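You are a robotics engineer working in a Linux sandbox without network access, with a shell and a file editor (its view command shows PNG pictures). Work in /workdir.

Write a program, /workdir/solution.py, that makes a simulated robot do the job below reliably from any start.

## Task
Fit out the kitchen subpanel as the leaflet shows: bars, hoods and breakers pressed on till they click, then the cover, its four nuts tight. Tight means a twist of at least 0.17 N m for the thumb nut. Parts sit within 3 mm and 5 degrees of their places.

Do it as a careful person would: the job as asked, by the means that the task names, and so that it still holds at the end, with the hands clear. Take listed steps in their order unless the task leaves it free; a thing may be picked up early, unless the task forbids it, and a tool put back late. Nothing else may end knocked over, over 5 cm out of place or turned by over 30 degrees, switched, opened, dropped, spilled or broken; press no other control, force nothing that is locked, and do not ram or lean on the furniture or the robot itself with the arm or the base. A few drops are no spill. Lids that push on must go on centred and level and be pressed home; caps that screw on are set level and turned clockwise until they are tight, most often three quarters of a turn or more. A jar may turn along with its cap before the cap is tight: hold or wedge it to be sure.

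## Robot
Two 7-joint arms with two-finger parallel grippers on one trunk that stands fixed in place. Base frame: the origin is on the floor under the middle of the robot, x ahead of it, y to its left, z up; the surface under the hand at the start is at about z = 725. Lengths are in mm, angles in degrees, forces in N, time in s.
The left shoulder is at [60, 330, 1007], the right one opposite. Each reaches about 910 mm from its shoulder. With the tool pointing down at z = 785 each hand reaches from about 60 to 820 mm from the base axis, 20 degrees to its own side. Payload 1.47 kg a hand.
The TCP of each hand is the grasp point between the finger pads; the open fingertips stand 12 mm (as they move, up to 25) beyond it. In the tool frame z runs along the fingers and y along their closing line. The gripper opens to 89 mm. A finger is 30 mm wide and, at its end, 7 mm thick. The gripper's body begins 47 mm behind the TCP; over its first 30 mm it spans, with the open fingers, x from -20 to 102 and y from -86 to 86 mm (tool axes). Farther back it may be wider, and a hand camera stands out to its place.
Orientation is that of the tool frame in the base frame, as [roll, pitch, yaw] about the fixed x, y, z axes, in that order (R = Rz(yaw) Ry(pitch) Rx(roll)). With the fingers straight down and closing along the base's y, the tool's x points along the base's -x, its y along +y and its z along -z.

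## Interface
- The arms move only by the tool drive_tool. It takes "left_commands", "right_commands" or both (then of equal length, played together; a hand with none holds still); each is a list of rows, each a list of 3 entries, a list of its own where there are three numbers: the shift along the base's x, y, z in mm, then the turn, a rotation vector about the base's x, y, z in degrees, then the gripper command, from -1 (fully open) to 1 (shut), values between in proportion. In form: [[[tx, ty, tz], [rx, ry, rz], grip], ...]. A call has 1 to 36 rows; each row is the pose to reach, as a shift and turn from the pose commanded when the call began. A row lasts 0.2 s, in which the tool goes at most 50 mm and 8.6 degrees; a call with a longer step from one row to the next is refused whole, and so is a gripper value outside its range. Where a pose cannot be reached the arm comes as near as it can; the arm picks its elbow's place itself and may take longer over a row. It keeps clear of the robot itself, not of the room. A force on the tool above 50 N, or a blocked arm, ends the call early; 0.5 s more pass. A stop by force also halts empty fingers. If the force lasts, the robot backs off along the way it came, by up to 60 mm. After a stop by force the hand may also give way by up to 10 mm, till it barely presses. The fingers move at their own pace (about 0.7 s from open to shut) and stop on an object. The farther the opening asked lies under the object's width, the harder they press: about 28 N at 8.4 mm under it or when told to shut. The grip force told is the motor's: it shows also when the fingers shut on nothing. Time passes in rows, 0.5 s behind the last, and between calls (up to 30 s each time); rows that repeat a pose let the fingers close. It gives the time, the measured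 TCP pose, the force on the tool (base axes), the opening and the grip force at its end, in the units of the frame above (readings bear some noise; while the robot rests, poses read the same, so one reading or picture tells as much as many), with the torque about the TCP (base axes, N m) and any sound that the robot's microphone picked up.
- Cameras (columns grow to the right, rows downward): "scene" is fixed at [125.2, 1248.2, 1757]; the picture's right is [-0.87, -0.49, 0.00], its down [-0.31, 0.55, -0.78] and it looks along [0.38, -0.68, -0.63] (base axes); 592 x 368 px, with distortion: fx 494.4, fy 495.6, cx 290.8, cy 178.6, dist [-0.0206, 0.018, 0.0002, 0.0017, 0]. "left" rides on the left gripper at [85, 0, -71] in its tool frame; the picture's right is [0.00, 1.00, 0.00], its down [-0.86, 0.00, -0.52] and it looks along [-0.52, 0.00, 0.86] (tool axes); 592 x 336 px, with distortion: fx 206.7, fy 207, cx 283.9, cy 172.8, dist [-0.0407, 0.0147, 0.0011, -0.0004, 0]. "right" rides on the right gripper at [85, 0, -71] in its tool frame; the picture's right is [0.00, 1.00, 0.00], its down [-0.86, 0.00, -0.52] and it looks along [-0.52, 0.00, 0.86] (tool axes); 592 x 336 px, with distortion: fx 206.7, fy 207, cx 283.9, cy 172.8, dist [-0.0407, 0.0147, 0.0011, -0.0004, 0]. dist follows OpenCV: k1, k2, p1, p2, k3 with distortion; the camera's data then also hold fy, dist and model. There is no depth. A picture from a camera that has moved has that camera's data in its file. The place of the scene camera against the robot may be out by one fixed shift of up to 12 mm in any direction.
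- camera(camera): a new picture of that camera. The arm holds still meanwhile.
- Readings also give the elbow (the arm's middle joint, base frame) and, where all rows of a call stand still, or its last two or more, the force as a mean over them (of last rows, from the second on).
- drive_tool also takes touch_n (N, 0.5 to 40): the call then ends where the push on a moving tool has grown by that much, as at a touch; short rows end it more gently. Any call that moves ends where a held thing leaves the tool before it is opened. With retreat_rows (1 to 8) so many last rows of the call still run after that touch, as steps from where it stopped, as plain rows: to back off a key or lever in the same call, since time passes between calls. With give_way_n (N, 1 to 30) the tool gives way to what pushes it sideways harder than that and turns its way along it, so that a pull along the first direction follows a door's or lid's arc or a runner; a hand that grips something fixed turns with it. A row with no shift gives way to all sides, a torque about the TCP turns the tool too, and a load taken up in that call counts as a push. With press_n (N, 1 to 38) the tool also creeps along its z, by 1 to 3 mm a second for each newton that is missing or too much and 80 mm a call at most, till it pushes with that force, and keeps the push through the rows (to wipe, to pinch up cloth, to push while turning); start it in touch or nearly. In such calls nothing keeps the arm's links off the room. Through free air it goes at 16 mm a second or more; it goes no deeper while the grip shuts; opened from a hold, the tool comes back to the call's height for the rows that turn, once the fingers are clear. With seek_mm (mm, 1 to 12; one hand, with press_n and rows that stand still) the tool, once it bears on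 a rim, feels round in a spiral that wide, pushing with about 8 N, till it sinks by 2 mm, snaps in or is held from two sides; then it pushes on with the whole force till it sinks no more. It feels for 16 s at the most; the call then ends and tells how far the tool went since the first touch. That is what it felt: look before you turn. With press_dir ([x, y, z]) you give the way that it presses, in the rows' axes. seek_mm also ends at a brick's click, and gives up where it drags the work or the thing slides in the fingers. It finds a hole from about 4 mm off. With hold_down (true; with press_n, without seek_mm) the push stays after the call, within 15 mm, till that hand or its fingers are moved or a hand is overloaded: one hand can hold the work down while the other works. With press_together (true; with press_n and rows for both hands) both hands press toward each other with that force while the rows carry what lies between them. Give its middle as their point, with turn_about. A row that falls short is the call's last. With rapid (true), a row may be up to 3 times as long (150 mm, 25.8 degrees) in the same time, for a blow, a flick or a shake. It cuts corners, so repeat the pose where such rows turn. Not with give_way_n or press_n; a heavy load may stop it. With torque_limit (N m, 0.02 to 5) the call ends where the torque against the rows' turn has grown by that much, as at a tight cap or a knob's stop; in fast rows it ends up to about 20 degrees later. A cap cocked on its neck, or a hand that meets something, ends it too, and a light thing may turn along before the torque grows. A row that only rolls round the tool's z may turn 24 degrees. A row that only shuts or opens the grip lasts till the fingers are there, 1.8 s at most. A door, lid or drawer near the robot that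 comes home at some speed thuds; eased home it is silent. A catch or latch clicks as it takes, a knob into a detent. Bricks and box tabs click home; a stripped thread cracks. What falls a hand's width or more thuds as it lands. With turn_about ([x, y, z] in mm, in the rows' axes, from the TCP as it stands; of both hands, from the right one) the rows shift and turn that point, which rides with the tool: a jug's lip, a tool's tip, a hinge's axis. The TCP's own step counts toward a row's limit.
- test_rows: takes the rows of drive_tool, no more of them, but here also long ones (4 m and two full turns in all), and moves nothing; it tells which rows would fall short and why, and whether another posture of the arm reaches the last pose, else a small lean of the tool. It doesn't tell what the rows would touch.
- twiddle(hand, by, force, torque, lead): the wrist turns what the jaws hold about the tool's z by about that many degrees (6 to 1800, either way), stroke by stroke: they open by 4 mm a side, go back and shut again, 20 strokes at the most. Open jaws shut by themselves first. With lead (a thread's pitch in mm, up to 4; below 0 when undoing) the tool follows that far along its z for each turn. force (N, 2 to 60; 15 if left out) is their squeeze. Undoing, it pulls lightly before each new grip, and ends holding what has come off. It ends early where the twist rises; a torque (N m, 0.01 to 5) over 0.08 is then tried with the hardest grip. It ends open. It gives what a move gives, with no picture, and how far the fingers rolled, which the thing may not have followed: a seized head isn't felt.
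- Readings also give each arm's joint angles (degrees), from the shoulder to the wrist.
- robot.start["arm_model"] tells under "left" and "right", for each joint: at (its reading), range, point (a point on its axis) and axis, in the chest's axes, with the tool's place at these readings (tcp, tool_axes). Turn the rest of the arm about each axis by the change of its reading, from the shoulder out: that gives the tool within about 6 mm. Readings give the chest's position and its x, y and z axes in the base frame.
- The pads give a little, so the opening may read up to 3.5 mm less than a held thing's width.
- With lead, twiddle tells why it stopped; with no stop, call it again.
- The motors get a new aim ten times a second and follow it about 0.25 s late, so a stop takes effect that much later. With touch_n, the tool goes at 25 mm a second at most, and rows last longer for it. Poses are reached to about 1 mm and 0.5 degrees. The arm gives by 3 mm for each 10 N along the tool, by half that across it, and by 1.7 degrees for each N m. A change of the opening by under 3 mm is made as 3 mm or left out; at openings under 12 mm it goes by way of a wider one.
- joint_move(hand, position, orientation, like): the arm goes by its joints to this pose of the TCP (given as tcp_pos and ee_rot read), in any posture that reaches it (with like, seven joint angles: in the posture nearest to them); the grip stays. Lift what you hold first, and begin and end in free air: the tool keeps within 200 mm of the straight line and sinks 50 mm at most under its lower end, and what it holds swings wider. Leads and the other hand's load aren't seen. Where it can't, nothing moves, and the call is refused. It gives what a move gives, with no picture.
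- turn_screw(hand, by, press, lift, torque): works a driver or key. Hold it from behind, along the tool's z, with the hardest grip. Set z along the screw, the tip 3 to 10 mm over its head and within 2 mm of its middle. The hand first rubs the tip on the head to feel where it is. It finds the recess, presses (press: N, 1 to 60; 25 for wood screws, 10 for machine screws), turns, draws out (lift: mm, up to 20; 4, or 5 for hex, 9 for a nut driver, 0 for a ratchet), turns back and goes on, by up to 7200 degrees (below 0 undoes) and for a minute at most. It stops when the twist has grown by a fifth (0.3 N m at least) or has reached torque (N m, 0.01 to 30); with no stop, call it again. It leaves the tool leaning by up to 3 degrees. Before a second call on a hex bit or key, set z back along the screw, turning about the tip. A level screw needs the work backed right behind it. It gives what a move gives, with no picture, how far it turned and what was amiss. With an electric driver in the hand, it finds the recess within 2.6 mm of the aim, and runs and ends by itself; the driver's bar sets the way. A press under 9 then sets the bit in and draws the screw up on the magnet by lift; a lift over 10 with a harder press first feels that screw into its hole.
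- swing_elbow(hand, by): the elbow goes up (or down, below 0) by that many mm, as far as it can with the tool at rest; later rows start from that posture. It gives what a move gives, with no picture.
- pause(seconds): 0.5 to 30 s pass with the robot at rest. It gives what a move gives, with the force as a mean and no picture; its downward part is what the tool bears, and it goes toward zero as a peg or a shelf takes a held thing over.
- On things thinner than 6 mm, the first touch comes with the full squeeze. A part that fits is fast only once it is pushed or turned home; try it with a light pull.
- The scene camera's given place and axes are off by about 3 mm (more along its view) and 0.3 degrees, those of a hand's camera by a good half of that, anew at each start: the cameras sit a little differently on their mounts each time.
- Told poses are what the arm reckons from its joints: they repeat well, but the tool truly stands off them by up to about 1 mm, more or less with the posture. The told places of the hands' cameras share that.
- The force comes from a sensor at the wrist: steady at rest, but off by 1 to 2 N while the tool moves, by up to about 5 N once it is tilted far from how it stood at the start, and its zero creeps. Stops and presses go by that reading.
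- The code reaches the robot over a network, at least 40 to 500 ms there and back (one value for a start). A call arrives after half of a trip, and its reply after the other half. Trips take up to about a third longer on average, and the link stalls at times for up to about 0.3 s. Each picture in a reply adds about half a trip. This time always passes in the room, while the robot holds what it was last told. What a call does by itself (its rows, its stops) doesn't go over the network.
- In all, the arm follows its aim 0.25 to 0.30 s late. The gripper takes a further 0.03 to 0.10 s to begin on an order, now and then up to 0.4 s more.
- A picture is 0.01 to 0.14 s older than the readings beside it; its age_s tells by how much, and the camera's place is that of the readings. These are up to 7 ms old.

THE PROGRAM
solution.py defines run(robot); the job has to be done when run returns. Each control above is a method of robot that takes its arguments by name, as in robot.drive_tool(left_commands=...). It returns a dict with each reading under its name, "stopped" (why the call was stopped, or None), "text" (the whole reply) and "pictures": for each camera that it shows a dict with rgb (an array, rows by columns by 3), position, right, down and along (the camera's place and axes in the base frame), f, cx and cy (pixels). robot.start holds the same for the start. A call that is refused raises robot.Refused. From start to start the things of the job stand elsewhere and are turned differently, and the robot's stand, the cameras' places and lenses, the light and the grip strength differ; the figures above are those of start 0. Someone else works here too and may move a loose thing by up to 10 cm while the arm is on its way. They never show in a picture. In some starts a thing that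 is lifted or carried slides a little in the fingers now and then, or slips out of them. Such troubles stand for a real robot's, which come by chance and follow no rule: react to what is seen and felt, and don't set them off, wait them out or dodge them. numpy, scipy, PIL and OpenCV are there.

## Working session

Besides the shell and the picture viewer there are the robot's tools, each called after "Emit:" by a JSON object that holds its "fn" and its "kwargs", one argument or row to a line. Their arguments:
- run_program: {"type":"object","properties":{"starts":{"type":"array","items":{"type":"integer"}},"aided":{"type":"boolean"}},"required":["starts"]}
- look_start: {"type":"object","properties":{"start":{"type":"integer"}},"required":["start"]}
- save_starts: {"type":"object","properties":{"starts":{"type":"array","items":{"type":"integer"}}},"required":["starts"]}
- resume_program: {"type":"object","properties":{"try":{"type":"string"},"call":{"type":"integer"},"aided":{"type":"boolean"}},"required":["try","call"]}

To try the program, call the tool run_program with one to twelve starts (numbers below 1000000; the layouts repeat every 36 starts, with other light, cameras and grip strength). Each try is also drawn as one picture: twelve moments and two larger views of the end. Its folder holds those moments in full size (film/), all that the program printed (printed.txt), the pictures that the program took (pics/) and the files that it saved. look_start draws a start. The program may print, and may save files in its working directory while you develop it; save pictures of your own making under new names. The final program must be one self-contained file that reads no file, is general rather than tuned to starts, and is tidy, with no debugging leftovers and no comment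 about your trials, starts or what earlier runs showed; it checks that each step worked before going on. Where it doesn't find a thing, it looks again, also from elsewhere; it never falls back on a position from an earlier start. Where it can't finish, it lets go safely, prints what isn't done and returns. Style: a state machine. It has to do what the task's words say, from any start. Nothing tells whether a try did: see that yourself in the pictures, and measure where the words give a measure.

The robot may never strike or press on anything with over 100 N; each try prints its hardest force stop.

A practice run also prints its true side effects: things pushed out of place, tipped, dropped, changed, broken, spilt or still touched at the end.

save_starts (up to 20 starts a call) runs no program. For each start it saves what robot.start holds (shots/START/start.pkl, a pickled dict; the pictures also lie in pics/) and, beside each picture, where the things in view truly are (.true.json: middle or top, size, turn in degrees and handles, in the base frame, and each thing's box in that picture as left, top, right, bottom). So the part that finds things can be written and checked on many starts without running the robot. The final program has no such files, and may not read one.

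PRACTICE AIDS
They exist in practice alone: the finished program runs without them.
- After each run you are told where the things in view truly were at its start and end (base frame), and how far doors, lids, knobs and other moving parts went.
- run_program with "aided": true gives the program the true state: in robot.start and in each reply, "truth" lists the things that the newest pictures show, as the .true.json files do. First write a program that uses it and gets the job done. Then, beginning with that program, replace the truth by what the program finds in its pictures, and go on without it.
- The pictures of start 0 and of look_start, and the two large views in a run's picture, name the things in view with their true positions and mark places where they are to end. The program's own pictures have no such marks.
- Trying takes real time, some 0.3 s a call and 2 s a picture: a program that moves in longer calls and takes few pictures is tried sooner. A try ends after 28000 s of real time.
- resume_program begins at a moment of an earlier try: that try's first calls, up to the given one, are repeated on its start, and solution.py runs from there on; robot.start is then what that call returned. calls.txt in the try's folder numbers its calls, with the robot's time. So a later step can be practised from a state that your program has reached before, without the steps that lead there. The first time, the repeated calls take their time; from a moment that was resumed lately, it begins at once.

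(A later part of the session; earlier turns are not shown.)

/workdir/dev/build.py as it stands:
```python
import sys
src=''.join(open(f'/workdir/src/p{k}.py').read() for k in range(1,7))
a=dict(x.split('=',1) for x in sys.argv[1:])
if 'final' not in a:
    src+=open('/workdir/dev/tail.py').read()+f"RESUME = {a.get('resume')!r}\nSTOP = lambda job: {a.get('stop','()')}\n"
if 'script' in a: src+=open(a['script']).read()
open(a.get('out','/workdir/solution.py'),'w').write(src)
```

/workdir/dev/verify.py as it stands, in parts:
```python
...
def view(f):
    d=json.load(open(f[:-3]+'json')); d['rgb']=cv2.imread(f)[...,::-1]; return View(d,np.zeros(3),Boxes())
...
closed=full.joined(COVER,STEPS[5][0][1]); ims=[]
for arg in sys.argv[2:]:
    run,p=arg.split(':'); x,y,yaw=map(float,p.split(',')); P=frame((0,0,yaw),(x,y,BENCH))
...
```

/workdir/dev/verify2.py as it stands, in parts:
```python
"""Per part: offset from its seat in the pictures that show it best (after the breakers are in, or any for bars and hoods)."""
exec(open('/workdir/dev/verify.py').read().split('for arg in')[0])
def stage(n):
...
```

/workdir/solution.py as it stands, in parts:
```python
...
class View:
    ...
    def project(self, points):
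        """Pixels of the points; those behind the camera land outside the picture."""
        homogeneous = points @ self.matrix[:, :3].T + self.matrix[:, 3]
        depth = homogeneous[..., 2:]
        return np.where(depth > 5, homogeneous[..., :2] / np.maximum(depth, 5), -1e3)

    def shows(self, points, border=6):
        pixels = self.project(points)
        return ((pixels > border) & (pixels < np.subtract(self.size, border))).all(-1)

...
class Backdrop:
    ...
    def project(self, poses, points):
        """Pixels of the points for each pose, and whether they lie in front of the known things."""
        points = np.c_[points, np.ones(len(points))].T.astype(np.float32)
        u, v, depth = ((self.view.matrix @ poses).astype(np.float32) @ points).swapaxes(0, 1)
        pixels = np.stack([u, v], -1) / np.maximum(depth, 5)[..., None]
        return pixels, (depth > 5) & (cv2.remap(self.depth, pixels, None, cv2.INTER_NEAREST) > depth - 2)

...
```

Emit:
{"fn": "run_program", "kwargs": {
  "starts": [142,143,144,145,146,147,148,149,150,151,152,153],
  "aided": false
}}

```text
start 142: the program ran to its end; ended at 1454 s after 466 calls; force stops 0; side effects: none; picture: runs/040_start142/film.png
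truly, at the start (base frame, mm): subpanel enclosure middle [678.0, 166.0, 764.0], turned -82.0 degrees; panel cover middle [614.0, 607.0, 739.0], turned -96.0 degrees; neutral bar middle [513.0, 102.0, 736.0], turned -80.0 degrees; ground bar middle [503.0, 250.0, 734.0], turned 80.0 degrees; lug hood middle [432.0, 252.0, 734.0], turned 166.0 degrees; lug hood middle [453.0, 204.0, 734.0], turned 160.0 degrees; double breaker middle [834.0, -72.0, 750.0], turned -33.0 degrees; ground fault breaker middle [570.0, -322.0, 737.0], turned 156.0 degrees; single breaker middle [768.0, -230.0, 737.0], turned -102.0 degrees; single breaker middle [444.0, -90.0, 737.0], turned 164.0 degrees; ground fault breaker middle [577.0, -76.0, 737.0], turned 14.0 degrees; single breaker middle [458.0, -210.0, 737.0], turned -138.0 degrees; single breaker middle [429.0, 33.0, 737.0], turned -133.0 degrees; thumb nut middle [417.0, 334.0, 733.0], turned -70.0 degrees; thumb nut middle [477.0, 331.0, 733.0], turned -17.0 degrees; thumb nut middle [444.0, 112.0, 733.0], turned -51.0 degrees
truly, at the end (base frame, mm): subpanel enclosure middle [624.0, 235.0, 764.0], turned -87.0 degrees; panel cover middle [623.0, 234.0, 802.0], turned -87.0 degrees; double breaker middle [586.0, 285.0, 775.0], turned -87.0 degrees; ground fault breaker middle [588.0, 247.0, 775.0], turned -87.0 degrees; single breaker middle [591.0, 197.0, 775.0], turned -87.0 degrees; single breaker middle [594.0, 146.0, 775.0], turned -87.0 degrees; ground fault breaker middle [592.0, 171.0, 775.0], turned -87.0 degrees; single breaker middle [589.0, 222.0, 775.0], turned -87.0 degrees; single breaker middle [595.0, 121.0, 775.0], turned -87.0 degrees; thumb nut middle [544.0, 87.0, 798.0], turned -100.0 degrees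; thumb nut middle [704.0, 382.0, 798.0], turned -34.0 degrees; thumb nut middle [528.0, 373.0, 798.0], turned -31.0 degrees; thumb nut middle [719.0, 97.0, 798.0], turned 20.0 degrees
The subpanel is fitted out.

start 143: the program ran to its end; ended at 1892 s after 614 calls; force stops 0; side effects: none; picture: runs/040_start143/film.png
truly, at the start (base frame, mm): subpanel enclosure middle [672.0, 101.0, 764.0], turned -85.0 degrees; panel cover middle [628.0, 451.0, 739.0], turned 6.0 degrees; neutral bar middle [688.0, -128.0, 734.0], turned -10.0 degrees; ground bar middle [496.0, 154.0, 734.0], turned -80.0 degrees; lug hood middle [483.0, 55.0, 734.0], turned -168.0 degrees; lug hood middle [445.0, -196.0, 734.0], turned 9.0 degrees; double breaker middle [597.0, -391.0, 750.0], turned 143.0 degrees; ground fault breaker middle [700.0, -212.0, 737.0], turned -52.0 degrees; single breaker middle [496.0, -129.0, 737.0], turned -63.0 degrees; single breaker middle [860.0, -154.0, 737.0], turned 76.0 degrees; ground fault breaker middle [655.0, -306.0, 737.0], turned 119.0 degrees; single breaker middle [537.0, -248.0, 737.0], turned 156.0 degrees; single breaker middle [840.0, -297.0, 737.0], turned 53.0 degrees; thumb nut middle [441.0, 140.0, 733.0], turned -82.0 degrees; thumb nut middle [483.0, -12.0, 733.0], turned 171.0 degrees; thumb nut middle [421.0, -88.0, 733.0], turned -37.0 degrees
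truly, at the end (base frame, mm): subpanel enclosure middle [614.0, 6.0, 764.0], turned -79.0 degrees; panel cover middle [613.0, 7.0, 802.0], turned -79.0 degrees; double breaker middle [569.0, 51.0, 775.0], turned -79.0 degrees; ground fault breaker middle [577.0, 14.0, 775.0], turned -79.0 degrees; single breaker middle [587.0, -36.0, 775.0], turned -79.0 degrees; single breaker middle [602.0, -111.0, 775.0], turned -79.0 degrees; ground fault breaker middle [592.0, -61.0, 775.0], turned -79.0 degrees; single breaker middle [582.0, -11.0, 775.0], turned -79.0 degrees; single breaker middle [597.0, -86.0, 775.0], turned -78.0 degrees; thumb nut middle [556.0, -151.0, 798.0], turned 129.0 degrees; thumb nut middle [728.0, -117.0, 798.0], turned 160.0 degrees; thumb nut middle [499.0, 129.0, 798.0], turned -28.0 degrees; thumb nut middle [672.0, 164.0, 798.0], turned 83.0 degrees
Setback in hand_over: the neutral bar slipped out
Setback in pick: the fingers missed the double breaker
The subpanel is fitted out.

start 144: the program ran to its end; ended at 1737 s after 608 calls; force stops 0; side effects: none; picture: runs/040_start144/film.png
truly, at the start (base frame, mm): subpanel enclosure middle [675.0, 187.0, 764.0], turned -96.0 degrees; panel cover middle [687.0, 593.0, 739.0], turned 83.0 degrees; neutral bar middle [486.0, 90.0, 734.0], turned -106.0 degrees; ground bar middle [504.0, 284.0, 736.0], turned -89.0 degrees; lug hood middle [490.0, 489.0, 734.0], turned -96.0 degrees; lug hood middle [580.0, -51.0, 734.0], turned -47.0 degrees; double breaker middle [464.0, -88.0, 750.0], turned -1.0 degrees; ground fault breaker middle [599.0, -120.0, 737.0], turned -56.0 degrees; single breaker middle [583.0, -315.0, 737.0], turned -45.0 degrees;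 single breaker middle [506.0, -208.0, 737.0], turned 123.0 degrees; ground fault breaker middle [856.0, -110.0, 737.0], turned -131.0 degrees; single breaker middle [744.0, -118.0, 737.0], turned 51.0 degrees; single breaker middle [706.0, -306.0, 737.0], turned -112.0 degrees; thumb nut middle [471.0, 369.0, 733.0], turned 62.0 degrees; thumb nut middle [519.0, 203.0, 733.0], turned -52.0 degrees; thumb nut middle [451.0, 240.0, 733.0], turned 57.0 degrees
truly, at the end (base frame, mm): subpanel enclosure middle [630.0, 202.0, 764.0], turned -96.0 degrees; panel cover middle [630.0, 202.0, 802.0], turned -96.0 degrees; double breaker middle [601.0, 258.0, 775.0], turned -96.0 degrees; ground fault breaker middle [597.0, 220.0, 775.0], turned -96.0 degrees; single breaker middle [586.0, 119.0, 774.0], turned -95.0 degrees; single breaker middle [592.0, 169.0, 775.0], turned -96.0 degrees; ground fault breaker middle [589.0, 144.0, 774.0], turned -96.0 degrees; single breaker middle [583.0, 94.0, 775.0], turned -95.0 degrees; single breaker middle [594.0, 195.0, 775.0], turned -96.0 degrees; thumb nut middle [558.0, 353.0, 798.0], turned -1.0 degrees; thumb nut middle [528.0, 69.0, 798.0], turned 25.0 degrees; thumb nut middle [733.0, 335.0, 798.0], turned 139.0 degrees
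Setback in pick: the fingers missed the ground fault breaker
Setback in insert: the single breaker slipped out
Setback in put_down: the nut slipped out
Setback in insert: the cover slipped out
The subpanel is fitted out.

start 145: the program ran to its end; ended at 1483 s after 486 calls; force stops 0; side effects: none; picture: runs/040_start145/film.png
truly, at the start (base frame, mm): subpanel enclosure middle [667.0, 324.0, 764.0], turned -93.0 degrees; panel cover middle [640.0, 658.0, 739.0], turned -8.0 degrees; neutral bar middle [505.0, -7.0, 734.0], turned -96.0 degrees; ground bar middle [458.0, 472.0, 734.0], turned 76.0 degrees; lug hood middle [459.0, 122.0, 734.0], turned -66.0 degrees; lug hood middle [576.0, 85.0, 734.0], turned 153.0 degrees; double breaker middle [825.0, -126.0, 750.0], turned -64.0 degrees; ground fault breaker middle [592.0, -17.0, 737.0], turned 136.0 degrees; single breaker middle [458.0, 255.0, 737.0], turned -69.0 degrees; single breaker middle [473.0, -113.0, 737.0], turned -4.0 degrees; ground fault breaker middle [760.0, 92.0, 737.0], turned -111.0 degrees; single breaker middle [773.0, -9.0, 737.0], turned 175.0 degrees; single breaker middle [590.0, -186.0, 737.0], turned -97.0 degrees; thumb nut middle [426.0, 334.0, 733.0], turned -132.0 degrees; thumb nut middle [472.0, 386.0, 733.0], turned -11.0 degrees; thumb nut middle [441.0, 52.0, 733.0], turned -177.0 degrees
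truly, at the end (base frame, mm): subpanel enclosure middle [653.0, 324.0, 764.0], turned -92.0 degrees; panel cover middle [653.0, 324.0, 802.0], turned -92.0 degrees; double breaker middle [620.0, 378.0, 775.0], turned -92.0 degrees; ground fault breaker middle [619.0, 340.0, 775.0], turned -92.0 degrees; single breaker middle [616.0, 289.0, 775.0], turned -92.0 degrees; single breaker middle [614.0, 238.0, 775.0], turned -92.0 degrees; ground fault breaker middle [615.0, 264.0, 775.0], turned -92.0 degrees; single breaker middle [613.0, 213.0, 775.0], turned -92.0 degrees; single breaker middle [617.0, 314.0, 775.0], turned -92.0 degrees; thumb nut middle [747.0, 463.0, 798.0], turned -150.0 degrees; thumb nut middle [559.0, 185.0, 798.0], turned -47.0 degrees; thumb nut middle [571.0, 470.0, 798.0], turned -127.0 degrees; thumb nut middle [735.0, 177.0, 798.0], turned -90.0 degrees
The subpanel is fitted out.

start 146: the program ran to its end; ended at 1783 s after 550 calls; force stops 0; side effects: none; picture: runs/040_start146/film.png
truly, at the start (base frame, mm): subpanel enclosure middle [707.0, 153.0, 764.0], turned 92.0 degrees; panel cover middle [623.0, 562.0, 739.0], turned 2.0 degrees; neutral bar middle [512.0, 102.0, 734.0], turned 24.0 degrees; ground bar middle [586.0, 388.0, 734.0], turned -114.0 degrees; lug hood middle [488.0, 306.0, 734.0], turned 54.0 degrees; lug hood middle [515.0, 206.0, 734.0], turned 73.0 degrees; double breaker middle [747.0, -298.0, 750.0], turned -71.0 degrees; ground fault breaker middle [530.0, -27.0, 737.0], turned -146.0 degrees; single breaker middle [436.0, -56.0, 737.0], turned -157.0 degrees; single breaker middle [796.0, -130.0, 737.0], turned 26.0 degrees; ground fault breaker middle [631.0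, -257.0, 737.0], turned 164.0 degrees; single breaker middle [491.0, -200.0, 737.0], turned 172.0 degrees; single breaker middle [660.0, -136.0, 737.0], turned -81.0 degrees; thumb nut middle [552.0, 258.0, 733.0], turned -27.0 degrees; thumb nut middle [431.0, 205.0, 733.0], turned -67.0 degrees; thumb nut middle [635.0, -47.0, 733.0], turned -140.0 degrees
truly, at the end (base frame, mm): subpanel enclosure middle [632.0, 228.0, 764.0], turned 86.0 degrees; panel cover middle [631.0, 228.0, 802.0], turned 86.0 degrees; double breaker middle [663.0, 173.0, 775.0], turned 86.0 degrees; ground fault breaker middle [671.0, 287.0, 775.0], turned 86.0 degrees; single breaker middle [669.0, 262.0, 775.0], turned 86.0 degrees; single breaker middle [674.0, 338.0, 775.0], turned 86.0 degrees; ground fault breaker middle [666.0, 211.0, 775.0], turned 86.0 degrees; single breaker middle [673.0, 313.0, 775.0], turned 86.0 degrees; single breaker middle [667.0, 237.0, 775.0], turned 86.0 degrees; thumb nut middle [554.0, 377.0, 798.0], turned -35.0 degrees; thumb nut middle [729.0, 365.0, 798.0], turned -59.0 degrees; thumb nut middle [534.0, 91.0, 798.0], turned -132.0 degrees
Not sure that every part has clicked home.
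The subpanel is fitted out.

start 147: the program ran to its end; ended at 1574 s after 493 calls; force stops 0; side effects: none; picture: runs/040_start147/film.png
truly, at the start (base frame, mm): subpanel enclosure middle [692.0, 153.0, 764.0], turned 89.0 degrees; panel cover middle [599.0, 554.0, 739.0], turned 71.0 degrees; neutral bar middle [494.0, 122.0, 734.0], turned 3.0 degrees; ground bar middle [477.0, 64.0, 734.0], turned -28.0 degrees; lug hood middle [729.0, -89.0, 734.0], turned -134.0 degrees; lug hood middle [539.0, 328.0, 734.0], turned -148.0 degrees; double breaker middle [718.0, -187.0, 750.0], turned -55.0 degrees; ground fault breaker middle [537.0, -376.0, 737.0], turned 65.0 degrees; single breaker middle [460.0, -138.0, 737.0], turned 151.0 degrees; single breaker middle [588.0, -214.0, 737.0], turned 65.0 degrees; ground fault breaker middle [603.0, -150.0, 737.0], turned -88.0 degrees; single breaker middle [462.0, -257.0, 737.0], turned -174.0 degrees; single breaker middle [771.0, -356.0, 737.0], turned 39.0 degrees; thumb nut middle [432.0, 196.0, 733.0], turned 82.0 degrees; thumb nut middle [410.0, 245.0, 733.0], turned -148.0 degrees; thumb nut middle [412.0, -37.0, 733.0], turned -74.0 degrees
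truly, at the end (base frame, mm): subpanel enclosure middle [602.0, 118.0, 764.0], turned 91.0 degrees; panel cover middle [602.0, 117.0, 802.0], turned 91.0 degrees; double breaker middle [638.0, 66.0, 775.0], turned 91.0 degrees; ground fault breaker middle [635.0, 180.0, 775.0], turned 91.0 degrees; single breaker middle [635.0, 205.0, 775.0], turned 91.0 degrees; single breaker middle [636.0, 129.0, 775.0], turned 91.0 degrees; ground fault breaker middle [637.0, 104.0, 775.0], turned 91.0 degrees; single breaker middle [636.0, 155.0, 775.0], turned 91.0 degrees; single breaker middle [634.0, 231.0, 775.0], turned 91.0 degrees; thumb nut middle [511.0, 259.0, 798.0], turned 101.0 degrees; thumb nut middle [687.0, 262.0, 798.0], turned -124.0 degrees
The subpanel is fitted out.

start 148: the program ran to its end; ended at 1732 s after 543 calls; force stops 0; side effects: none; picture: runs/040_start148/film.png
truly, at the start (base frame, mm): subpanel enclosure middle [697.0, 105.0, 764.0], turned -87.0 degrees; panel cover middle [629.0, 505.0, 739.0], turned 41.0 degrees; neutral bar middle [506.0, 26.0, 736.0], turned -109.0 degrees; ground bar middle [531.0, 265.0, 734.0], turned -151.0 degrees; lug hood middle [425.0, 108.0, 734.0], turned 150.0 degrees; lug hood middle [511.0, -84.0, 734.0], turned -19.0 degrees; double breaker middle [790.0, -386.0, 750.0], turned 135.0 degrees; ground fault breaker middle [452.0, -284.0, 737.0], turned 103.0 degrees; single breaker middle [591.0, -116.0, 737.0], turned -56.0 degrees; single breaker middle [592.0, -247.0, 737.0], turned 167.0 degrees; ground fault breaker middle [750.0, -142.0, 737.0], turned 63.0 degrees; single breaker middle [571.0, -173.0, 737.0], turned 132.0 degrees; single breaker middle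 [874.0, -268.0, 737.0], turned 109.0 degrees; thumb nut middle [424.0, 289.0, 733.0], turned -112.0 degrees; thumb nut middle [419.0, 195.0, 733.0], turned -68.0 degrees; thumb nut middle [453.0, -88.0, 733.0], turned 131.0 degrees
truly, at the end (base frame, mm): subpanel enclosure middle [596.0, 118.0, 764.0], turned -88.0 degrees; panel cover middle [595.0, 118.0, 802.0], turned -87.0 degrees; double breaker middle [559.0, 169.0, 775.0], turned -88.0 degrees; ground fault breaker middle [560.0, 131.0, 775.0], turned -88.0 degrees; single breaker middle [562.0, 80.0, 775.0], turned -88.0 degrees; single breaker middle [561.0, 105.0, 775.0], turned -88.0 degrees; ground fault breaker middle [563.0, 55.0, 775.0], turned -88.0 degrees; single breaker middle [565.0, 29.0, 775.0], turned -87.0 degrees; single breaker middle [566.0, 4.0, 775.0], turned -87.0 degrees; thumb nut middle [678.0, 264.0, 798.0], turned -143.0 degrees; thumb nut middle [514.0, -29.0, 798.0], turned -56.0 degrees; thumb nut middle [690.0, -21.0, 798.0], turned 134.0 degrees; thumb nut middle [502.0, 257.0, 798.0], turned 172.0 degrees
Setback in pick: the fingers missed the ground bar
The subpanel is fitted out.

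start 149: the program ran to its end; ended at 1615 s after 535 calls; force stops 0; side effects: none; picture: runs/040_start149/film.png
truly, at the start (base frame, mm): subpanel enclosure middle [678.0, 221.0, 764.0], turned -84.0 degrees; panel cover middle [675.0, 621.0, 739.0], turned 144.0 degrees; neutral bar middle [433.0, -89.0, 734.0], turned -55.0 degrees; ground bar middle [437.0, 306.0, 734.0], turned 3.0 degrees; lug hood middle [430.0, 145.0, 734.0], turned 57.0 degrees; lug hood middle [526.0, 41.0, 734.0], turned -97.0 degrees; double breaker middle [473.0, -222.0, 750.0], turned 58.0 degrees; ground fault breaker middle [625.0, -295.0, 737.0], turned -60.0 degrees; single breaker middle [601.0, -100.0, 737.0], turned 149.0 degrees; single breaker middle [730.0, -139.0, 737.0], turned 152.0 degrees; ground fault breaker middle [847.0, -106.0, 737.0], turned -27.0 degrees; single breaker middle [682.0, 3.0, 737.0], turned -57.0 degrees; single breaker middle [551.0, -238.0, 737.0], turned -142.0 degrees; thumb nut middle [508.0, 214.0, 733.0], turned 151.0 degrees; thumb nut middle [495.0, 384.0, 733.0], turned 4.0 degrees; thumb nut middle [436.0, 50.0, 733.0], turned -179.0 degrees
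truly, at the end (base frame, mm): subpanel enclosure middle [607.0, 214.0, 764.0], turned -83.0 degrees; panel cover middle [607.0, 213.0, 802.0], turned -83.0 degrees; double breaker middle [565.0, 262.0, 775.0], turned -83.0 degrees; ground fault breaker middle [570.0, 224.0, 775.0], turned -83.0 degrees; single breaker middle [577.0, 173.0, 775.0], turned -83.0 degrees; single breaker middle [586.0, 98.0, 775.0], turned -83.0 degrees; ground fault breaker middle [580.0, 148.0, 775.0], turned -83.0 degrees; single breaker middle [583.0, 123.0, 775.0], turned -83.0 degrees; single breaker middle [573.0, 199.0, 775.0], turned -83.0 degrees; thumb nut middle [537.0, 61.0, 798.0], turned 138.0 degrees; thumb nut middle [676.0, 367.0, 798.0], turned -113.0 degrees; thumb nut middle [502.0, 345.0, 798.0], turned -161.0 degrees
Setback in pull: the enclosure is not where it was
The subpanel is fitted out.

start 150: the program ran to its end; ended at 1851 s after 584 calls; force stops 0; side effects: none; picture: runs/040_start150/film.png
truly, at the start (base frame, mm): subpanel enclosure middle [687.0, 165.0, 764.0], turned -84.0 degrees; panel cover middle [627.0, 550.0, 739.0], turned -126.0 degrees; neutral bar middle [530.0, 12.0, 734.0], turned 102.0 degrees; ground bar middle [444.0, 234.0, 734.0], turned 157.0 degrees; lug hood middle [479.0, 325.0, 734.0], turned -86.0 degrees; lug hood middle [548.0, -104.0, 734.0], turned 24.0 degrees; double breaker middle [448.0, -202.0, 750.0], turned 30.0 degrees; ground fault breaker middle [682.0, -67.0, 737.0], turned -159.0 degrees; single breaker middle [545.0, -311.0, 737.0], turned -105.0 degrees; single breaker middle [678.0, -282.0, 737.0], turned 65.0 degrees; ground fault breaker middle [852.0, -216.0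, 737.0], turned -61.0 degrees; single breaker middle [805.0, -70.0, 737.0], turned 14.0 degrees; single breaker middle [547.0, -192.0, 737.0], turned -153.0 degrees; thumb nut middle [531.0, 297.0, 733.0], turned 18.0 degrees; thumb nut middle [511.0, 134.0, 733.0], turned 79.0 degrees; thumb nut middle [455.0, -51.0, 733.0], turned 97.0 degrees
truly, at the end (base frame, mm): subpanel enclosure middle [598.0, 178.0, 764.0], turned -85.0 degrees; panel cover middle [597.0, 178.0, 802.0], turned -85.0 degrees; double breaker middle [558.0, 227.0, 775.0], turned -85.0 degrees; ground fault breaker middle [562.0, 189.0, 775.0], turned -85.0 degrees; single breaker middle [564.0, 164.0, 775.0], turned -85.0 degrees; single breaker middle [571.0, 88.0, 775.0], turned -85.0 degrees; ground fault breaker middle [569.0, 114.0, 775.0], turned -85.0 degrees; single breaker middle [573.0, 63.0, 775.0], turned -85.0 degrees; single breaker middle [566.0, 139.0, 775.0], turned -85.0 degrees; thumb nut middle [523.0, 28.0, 798.0], turned -3.0 degrees; thumb nut middle [673.0, 329.0, 798.0], turned 117.0 degrees; thumb nut middle [497.0, 313.0, 798.0], turned 131.0 degrees; thumb nut middle [698.0, 44.0, 798.0], turned -135.0 degrees
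Setback in pick: the fingers missed the hood
Setback in pull: the enclosure is not where it was
The subpanel is fitted out.

start 151: the program ran to its end; ended at 1529 s after 502 calls; force stops 0; side effects: none; picture: runs/040_start151/film.png
truly, at the start (base frame, mm): subpanel enclosure middle [663.0, 324.0, 764.0], turned -84.0 degrees; panel cover middle [594.0, 646.0, 739.0], turned 1.0 degrees; neutral bar middle [463.0, 88.0, 734.0], turned -91.0 degrees; ground bar middle [438.0, 343.0, 734.0], turned 94.0 degrees; lug hood middle [473.0, 438.0, 734.0], turned 58.0 degrees; lug hood middle [422.0, -9.0, 734.0], turned -91.0 degrees; double breaker middle [478.0, -208.0, 750.0], turned -53.0 degrees; ground fault breaker middle [574.0, 42.0, 737.0], turned -51.0 degrees; single breaker middle [675.0, -91.0, 737.0], turned 126.0 degrees; single breaker middle [846.0, 33.0, 737.0], turned -128.0 degrees; ground fault breaker middle [737.0, 108.0, 737.0], turned 137.0 degrees; single breaker middle [460.0, -101.0, 737.0], turned 172.0 degrees; single breaker middle [574.0, -37.0, 737.0], turned -174.0 degrees; thumb nut middle [500.0, 381.0, 733.0], turned -44.0 degrees; thumb nut middle [442.0, 273.0, 733.0], turned 140.0 degrees; thumb nut middle [510.0, 176.0, 733.0], turned -176.0 degrees
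truly, at the end (base frame, mm): subpanel enclosure middle [644.0, 324.0, 764.0], turned -84.0 degrees; panel cover middle [644.0, 324.0, 802.0], turned -84.0 degrees; double breaker middle [603.0, 372.0, 775.0], turned -84.0 degrees; ground fault breaker middle [608.0, 335.0, 775.0], turned -84.0 degrees; single breaker middle [619.0, 234.0, 775.0], turned -83.0 degrees; single breaker middle [622.0, 208.0, 775.0], turned -83.0 degrees; ground fault breaker middle [616.0, 259.0, 775.0], turned -84.0 degrees; single breaker middle [613.0, 284.0, 775.0], turned -84.0 degrees; single breaker middle [611.0, 309.0, 775.0], turned -84.0 degrees; thumb nut middle [716.0, 476.0, 798.0], turned -67.0 degrees; thumb nut middle [747.0, 192.0, 798.0], turned 123.0 degrees; thumb nut middle [572.0, 172.0, 798.0], turned 97.0 degrees; thumb nut middle [541.0, 456.0, 798.0], turned 99.0 degrees
Setback in hand_over: the single breaker slipped out
The subpanel is fitted out.

start 152: the program ran to its end; ended at 1588 s after 490 calls; force stops 0; side effects: none; picture: runs/040_start152/film.png
truly, at the start (base frame, mm): subpanel enclosure middle [681.0, 192.0, 764.0], turned -89.0 degrees; panel cover middle [662.0, 613.0, 739.0], turned 180.0 degrees; neutral bar middle [506.0, 52.0, 734.0], turned 93.0 degrees; ground bar middle [455.0, 295.0, 734.0], turned 23.0 degrees; lug hood middle [514.0, 355.0, 734.0], turned -91.0 degrees; lug hood middle [434.0, 498.0, 734.0], turned 27.0 degrees; double breaker middle [636.0, -295.0, 750.0], turned -143.0 degrees; ground fault breaker middle [623.0, -54.0, 737.0], turned 156.0 degrees; single breaker middle [505.0, 199.0, 737.0], turned 40.0 degrees; single breaker middle [785.0, -80.0, 737.0], turned 121.0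 degrees; ground fault breaker middle [690.0, -182.0, 737.0], turned -18.0 degrees; single breaker middle [481.0, -182.0, 737.0], turned -2.0 degrees; single breaker middle [460.0, -56.0, 737.0], turned 114.0 degrees; thumb nut middle [507.0, 412.0, 733.0], turned 81.0 degrees; thumb nut middle [531.0, 279.0, 733.0], turned 65.0 degrees; thumb nut middle [429.0, 26.0, 733.0], turned -137.0 degrees
truly, at the end (base frame, mm): subpanel enclosure middle [624.0, 213.0, 764.0], turned -90.0 degrees; panel cover middle [624.0, 213.0, 802.0], turned -90.0 degrees; double breaker middle [589.0, 266.0, 775.0], turned -90.0 degrees; ground fault breaker middle [589.0, 228.0, 775.0], turned -90.0 degrees; single breaker middle [588.0, 126.0, 775.0], turned -90.0 degrees; single breaker middle [588.0, 101.0, 775.0], turned -90.0 degrees; ground fault breaker middle [588.0, 152.0, 775.0], turned -90.0 degrees; single breaker middle [589.0, 177.0, 775.0], turned -90.0 degrees; single breaker middle [589.0, 202.0, 775.0], turned -90.0 degrees; thumb nut middle [712.0, 356.0, 798.0], turned -33.0 degrees; thumb nut middle [711.0, 70.0, 798.0], turned -53.0 degrees; thumb nut middle [536.0, 357.0, 798.0], turned -123.0 degrees; thumb nut middle [535.0, 71.0, 798.0], turned 53.0 degrees
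The subpanel is fitted out.

start 153: the program ran to its end; ended at 1753 s after 638 calls; force stops 0; side effects: none; picture: runs/040_start153/film.png
truly, at the start (base frame, mm): subpanel enclosure middle [717.0, 114.0, 764.0], turned -87.0 degrees; panel cover middle [643.0, 484.0, 739.0], turned -46.0 degrees; neutral bar middle [564.0, 9.0, 734.0], turned -105.0 degrees; ground bar middle [566.0, 238.0, 736.0], turned -80.0 degrees; lug hood middle [557.0, -131.0, 734.0], turned -17.0 degrees; lug hood middle [499.0, 87.0, 734.0], turned -176.0 degrees; double breaker middle [850.0, -259.0, 750.0], turned 63.0 degrees; ground fault breaker middle [668.0, -287.0, 737.0], turned -134.0 degrees; single breaker middle [488.0, -110.0, 737.0], turned -153.0 degrees; single breaker middle [528.0, -225.0, 737.0], turned -84.0 degrees; ground fault breaker middle [803.0, -118.0, 737.0], turned 66.0 degrees; single breaker middle [697.0, -126.0, 737.0], turned -153.0 degrees; single breaker middle [555.0, -349.0, 737.0], turned -41.0 degrees; thumb nut middle [479.0, 225.0, 733.0], turned -116.0 degrees; thumb nut middle [506.0, 174.0, 733.0], turned -156.0 degrees; thumb nut middle [490.0, -2.0, 733.0], turned -35.0 degrees
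truly, at the end (base frame, mm): subpanel enclosure middle [597.0, 111.0, 764.0], turned -88.0 degrees; panel cover middle [598.0, 111.0, 802.0], turned -88.0 degrees; double breaker middle [560.0, 162.0, 775.0], turned -88.0 degrees; ground fault breaker middle [561.0, 124.0, 775.0], turned -88.0 degrees; single breaker middle [563.0, 74.0, 775.0], turned -88.0 degrees; single breaker middle [562.0, 99.0, 775.0], turned -88.0 degrees; ground fault breaker middle [564.0, 48.0, 775.0], turned -88.0 degrees; single breaker middle [566.0, -3.0, 775.0], turned -88.0 degrees; single breaker middle [565.0, 23.0, 775.0], turned -88.0 degrees; thumb nut middle [504.0, 251.0, 798.0], turned -119.0 degrees; thumb nut middle [514.0, -35.0, 798.0], turned -146.0 degrees; thumb nut middle [690.0, -29.0, 798.0], turned -43.0 degrees; thumb nut middle [680.0, 257.0, 798.0], turned 34.0 degrees
Setback in hand_over: the single breaker slipped out
Setback in hand_over: the single breaker slipped out
Setback in pick: the fingers missed the nut
The subpanel is fitted out.
```

```bash
cd /workdir; python3 - <<'E'
import glob,json,cv2,numpy as np
run='040_start146'
calls=[l.split() for l in open(f'runs/{run}/calls.txt') if l[0].isdigit()]
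print(''.join((f'\n{c[0]} t{float(c[1]):.0f} ' if c[3]=='test_rows' else '')+{'drive_tool':'d','camera':'C','test_rows':'T','joint_move':'J','twiddle':'W'}[c[3]] for c in calls))
E
ls runs/040_start146/film; head -3 runs/040_start146/calls.txt
```

```text
JJdCdCdCdCdJdCdCdCdCdCdCdJ
27 t71 T
28 t71 TdCddCdCddCdddCddJdCdCddddCddddCdddddddddddddddddddddddddddddddCddddddddddddddd
107 t250 TdCddCdCdddd
119 t280 T
120 t281 TdCddCdCddCdddCddJdCdCddddddd
149 t343 TdCddCdCdddd
161 t372 TdCddddddCd
172 t396 TdCddCdCdCdddddddddd
192 t435 TdCddCdCdCdddddddd
210 t474 T
211 t474 TdCddCdCddCdddCdddCdCddddddddddJ
243 t545 T
244 t546 TdCddCdCddCdddCdddCdCdddddddddd
275 t612 T
276 t612 TdCddCdCddCdddCdddCdCddddddddddJ
308 t682 T
309 t682 TdCddCdCddCdddCdddCdCdddddddddddd
342 t758 T
343 t758 TdCddCdCddCdddCdddCdCdddCdddddddddddddJ
382 t839 T
383 t839 TdCddCdCddCdddCddJdCdCddddddddd
414 t909 T
415 t909 TdCddCdCddCdddCddJdCdCddddddddddJ
448 t985 TdCddddddCd
459 t1008 TdCdCddCdCdCddCdddd
478 t1046 TdCddCdCdCdddWWWdd
496 t1235 TdCddCdCdCdddWWWdd
514 t1416 TdCddCdCdCdddWWWdd
532 t1602 TdCddCdCdCddddWWWdd
00_0s.png
01_35s.png
02_105s.png
03_181s.png
04_253s.png
05_404s.png
06_560s.png
07_867s.png
08_1016s.png
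09_1194s.png
10_1596s.png
11_1783s.png
1 3.2 s joint_move
2 6.5 s joint_move
3 8.6 s drive_tool
```

View /workdir/runs/040_start146/film.png

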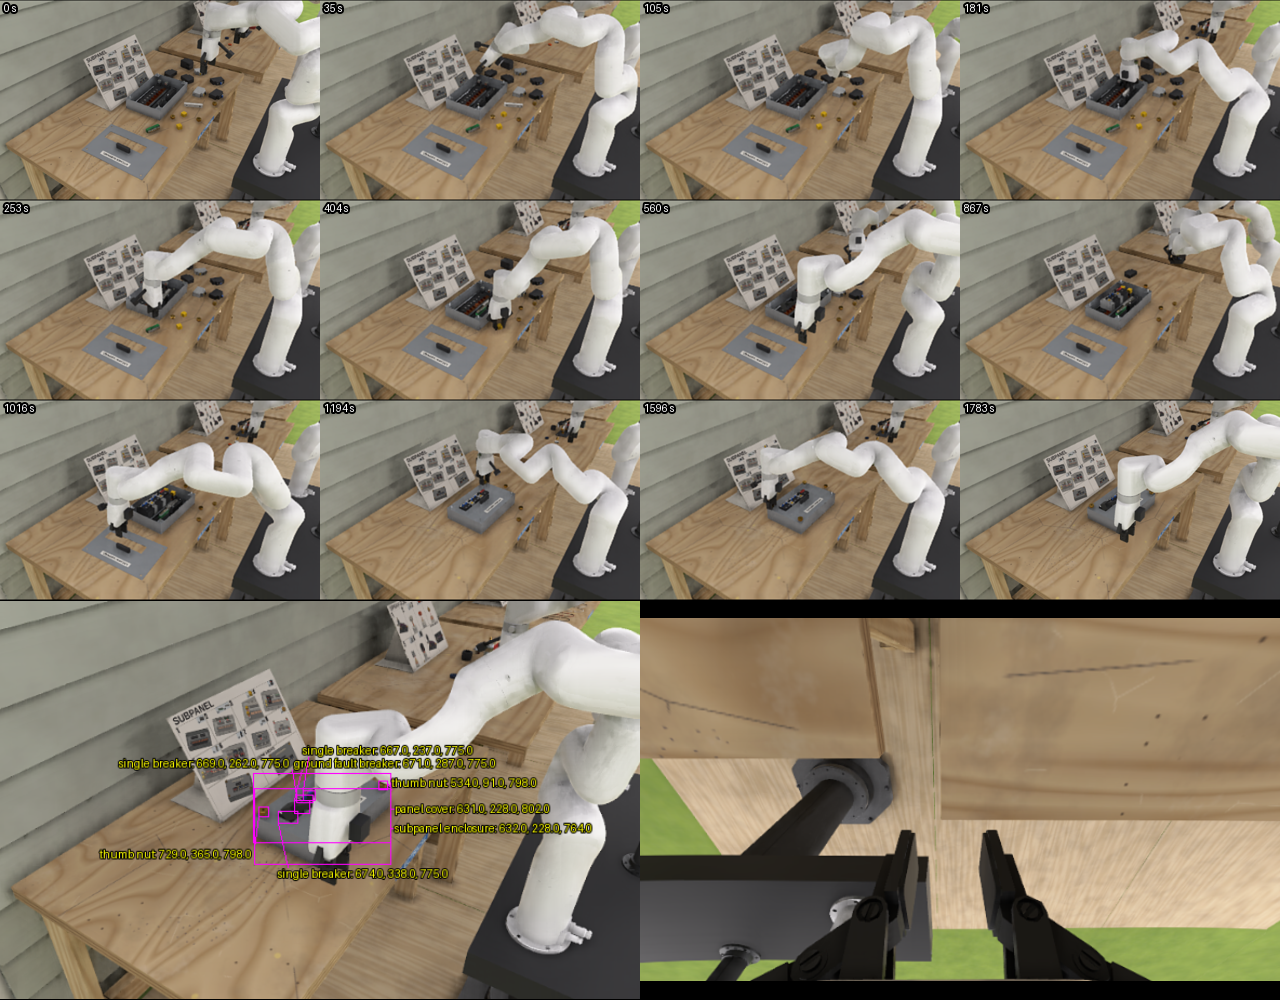

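```bash
cd /workdir; python3 dev/build.py 'stop=("pick",) if sum(map(len,job.steps))<16 else ()'; python3 - <<'E'
import glob,json,cv2,numpy as np
run='040_start146'
fs=sorted(glob.glob(f'/workdir/runs/{run}/pics/*.png'),key=lambda f:int(f.split('/')[-1].split('_')[0]))
calls=[l.split() for l in open(f'/workdir/runs/{run}/calls.txt') if l[0].isdigit()]
cams=[c for c in calls if c[3]=='camera']; hand=[f for f in fs if not f.split('/')[-1].startswith('000')]
ims=[]
for c,f in zip(cams,hand):
    if 46<int(c[0])<112:
        im=cv2.imread(f); im=(255*(im/255)**.7).astype(np.uint8); cv2.putText(im,c[0],(5,25),0,.8,(0,0,255),2); ims.append(im)
ims=ims[:6]; ims+=[0*ims[0]]*(6-len(ims))
cv2.imwrite('/workdir/v/a.jpg',np.vstack([np.hstack(ims[k:k+2]) for k in (0,2,4)]))
print([(c[0],c[1]) for c in calls[46:107]])
E
```

```text
[('47', '112.8'), ('48', '116.2'), ('49', '116.5'), ('50', '118.1'), ('51', '120.0'), ('52', '137.1'), ('53', '138.1'), ('54', '138.5'), ('55', '140.1'), ('56', '142.0'), ('57', '153.3'), ('58', '154.6'), ('59', '154.9'), ('60', '156.5'), ('61', '158.4'), ('62', '160.3'), ('63', '171.0'), ('64', '172.9'), ('65', '174.8'), ('66', '176.7'), ('67', '178.6'), ('68', '179.8'), ('69', '181.1'), ('70', '182.4'), ('71', '184.1'), ('72', '185.8'), ('73', '187.3'), ('74', '188.8'), ('75', '191.1'), ('76', '193.0'), ('77', '194.9'), ('78', '196.8'), ('79', '198.7'), ('80', '200.0'), ('81', '201.3'), ('82', '202.6'), ('83', '204.3'), ('84', '205.6'), ('85', '206.9'), ('86', '208.2'), ('87', '209.9'), ('88', '211.6'), ('89', '216.1'), ('90', '220.1'), ('91', '220.5'), ('92', '224.0'), ('93', '225.8'), ('94', '227.7'), ('95', '229.6'), ('96', '231.5'), ('97', '232.8'), ('98', '234.1'), ('99', '235.4'), ('100', '236.7'), ('101', '238.2'), ('102', '239.4'), ('103', '240.7'),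 ('104', '242.4'), ('105', '244.1'), ('106', '248.4'), ('107', '250.2')]
```

View /workdir/v/a.jpg

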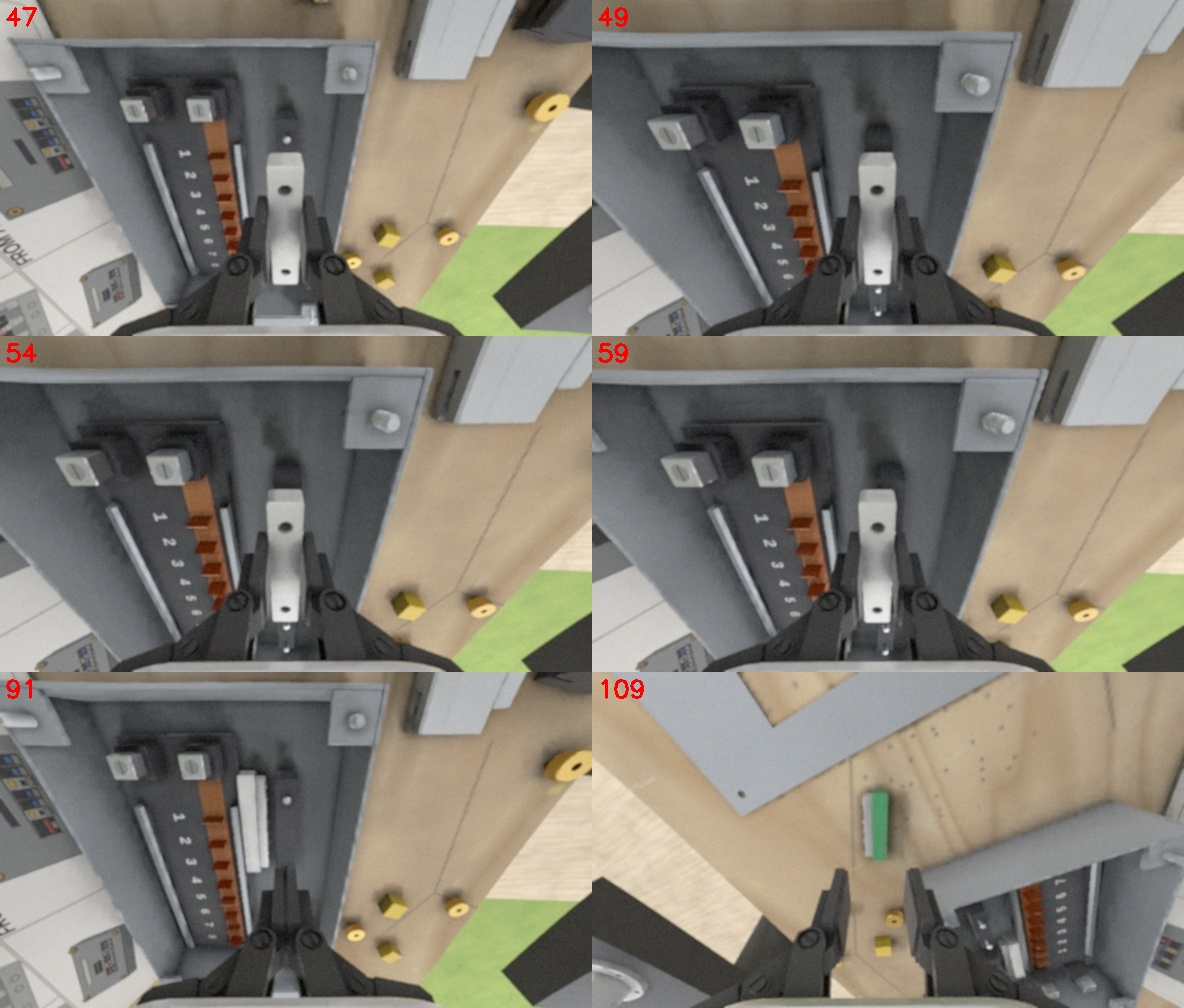

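Emit:
{"fn": "run_program", "kwargs": {
  "starts": [146],
  "aided": true
}}

```text
start 146: the program ran to its end; ended at 136 s after 59 calls; force stops 0; side effects: none; picture: runs/041_start146/film.png
truly, at the start (base frame, mm): subpanel enclosure middle [707.0, 153.0, 764.0], turned 92.0 degrees; panel cover middle [623.0, 562.0, 739.0], turned 2.0 degrees; neutral bar middle [512.0, 102.0, 734.0], turned 24.0 degrees; ground bar middle [586.0, 388.0, 734.0], turned -114.0 degrees; lug hood middle [488.0, 306.0, 734.0], turned 54.0 degrees; lug hood middle [515.0, 206.0, 734.0], turned 73.0 degrees; double breaker middle [747.0, -298.0, 750.0], turned -71.0 degrees; ground fault breaker middle [530.0, -27.0, 737.0], turned -146.0 degrees; single breaker middle [436.0, -56.0, 737.0], turned -157.0 degrees; single breaker middle [796.0, -130.0, 737.0], turned 26.0 degrees; ground fault breaker middle [631.0, -257.0, 737.0], turned 164.0 degrees; single breaker middle [491.0, -200.0, 737.0], turned 172.0 degrees; single breaker middle [660.0, -136.0, 737.0], turned -81.0 degrees; thumb nut middle [552.0, 258.0, 733.0], turned -27.0 degrees; thumb nut middle [431.0, 205.0, 733.0], turned -67.0 degrees; thumb nut middle [635.0, -47.0, 733.0], turned -140.0 degrees
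truly, at the end (base frame, mm): subpanel enclosure middle [707.0, 153.0, 764.0], turned 92.0 degrees; panel cover middle [623.0, 562.0, 739.0], turned 2.0 degrees; neutral bar middle [656.0, 96.0, 770.0], turned 92.0 degrees; ground bar middle [586.0, 388.0, 734.0], turned -114.0 degrees; lug hood middle [488.0, 306.0, 734.0], turned 54.0 degrees; lug hood middle [515.0, 206.0, 734.0], turned 73.0 degrees; ground fault breaker middle [530.0, -27.0, 737.0], turned -146.0 degrees; single breaker middle [436.0, -56.0, 737.0], turned -157.0 degrees; single breaker middle [491.0, -200.0, 737.0], turned 172.0 degrees; thumb nut middle [552.0, 258.0, 733.0], turned -27.0 degrees; thumb nut middle [431.0, 205.0, 733.0], turned -67.0 degrees; thumb nut middle [417.0, 32.0, 733.0], turned -112.0 degrees
left: 15 t 134.5 real 134
```

```bash
cd /workdir; cp final_v1.py solution.py; export OMP_NUM_THREADS=1 OPENBLAS_NUM_THREADS=1; cat > dev/w1.py <<'E'
exec(open('/workdir/dev/verify.py').read().split('for arg in')[0])
run='040_start146'
fs=sorted(glob.glob(f'/workdir/runs/{run}/pics/*.png'),key=lambda f:int(f.split('/')[-1].split('_')[0]))
calls=[l.split() for l in open(f'/workdir/runs/{run}/calls.txt') if l[0].isdigit()]
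cams=[c for c in calls if c[3]=='camera']; hand=[f for f in fs if not f.split('/')[-1].startswith('000')]
c0=np.array([512,102,734.]); ims=[]; big=[]
for c,f in zip(cams,hand):
    n=int(c[0]); v=view(f); g=(255*(np.clip(v.rgb,0,255)[...,::-1]/255)**.9).astype(np.uint8)
    if n<31 and v.shows(c0,30):
        im=cv2.resize(cv2.getRectSubPix(g,(100,100),tuple(map(float,v.project(c0)))),None,fx=2.96,fy=2.96,interpolation=cv2.INTER_CUBIC); cv2.putText(im,c[0],(5,25),0,.8,(0,0,255),2); ims.append(im)
    elif 31<n<45:
        cv2.putText(g,c[0],(5,25),0,.8,(0,0,255),2); big.append(g)
ims=ims[-8:]; ims+=[0*ims[0]]*(8-len(ims)); big=big[:4]
cv2.imwrite('/workdir/v/a.jpg',np.vstack([np.hstack(ims[:4]),np.hstack(ims[4:]),np.hstack(big[:2]),np.hstack(big[2:])]))
E
python3 dev/w1.py; grep -E "align|PLAN" runs/041_start146/log.txt | cut -c1-200
```

```text
PLAN neutral bar right cost 12.2 w22 at [551.  120.3 755. ] tilt 0 up [ 0. -1.  0.] -> HO [515.8 102.  864.7] g2 [12.  0. 32.] (-55, 53, 34) [656.5  85.7 791. ] tilt 0 up [0. 0. 1.]
   align a0030_neutral met 0.71 moved [-1.4 -0.4  0.3] [-0. -0. -0.] err [-0.8  1.   0.3] yaw -155.58 (24.0, 90)
   align a0033_neutral met 0.61 moved [-0.9  1.  -0.5] [-0.   0.1 -0.1] err [-1.3 -0.7 -0.4] yaw -155.70 (25.0, 90)
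   align a0035_neutral met 0.75 moved [ 0.   1.6 -1.5] [ 0.   0.8 -0. ] err [-0.3  2.1 -2.2] yaw -29.25 (150.0, 59)
   align a0038_neutral met 0.70 moved [ 1.  -0.5  2.4] [ 0.  -1.   0.1] err [0.8 1.7 0.1] yaw -29.85 (150.0, 59)
   align a0042_neutral met 0.81 moved [ 0.4 -0.1  0.2] [-0.  -0.1  0. ] err [-0.9  0.2 -1.9] yaw -30.07 (150.0, 59)
   align a0047_neutral met 0.82 moved [-0.5  0.3  0.7] [-0.   0.5 -0.2] err [-1.   0.5 -0.7] yaw -87.94 (92.0, 1)
   align a0047_enclosure met 0.52 moved [ 0.4  0.4 -0.6] [ 0. -0. -0.] err [ 0.8  1.7 -7.1] yaw 91.68 (92.0, 0)
   align a0049_neutral met 0.84 moved [-0.2 -0.2  0.2] [-0.  -0.1 -0.1] err [-2.1 -0.5 -0.7] yaw -88.49 (91.0, 0)
   align a0049_enclosure met 0.59 moved [-0.1  0.2 -0.3] [ 0.  -0.   0.2] err [ 0.7  1.8 -6.8] yaw 91.86 (92.0, 0)
PLAN ground bar left cost 7.7 w22 at [586.9 389.6 755. ] tilt 0 up [0. 1. 0.] -> None [444.3 109.9 755. ] tilt 0 up [0. 1. 0.]
```

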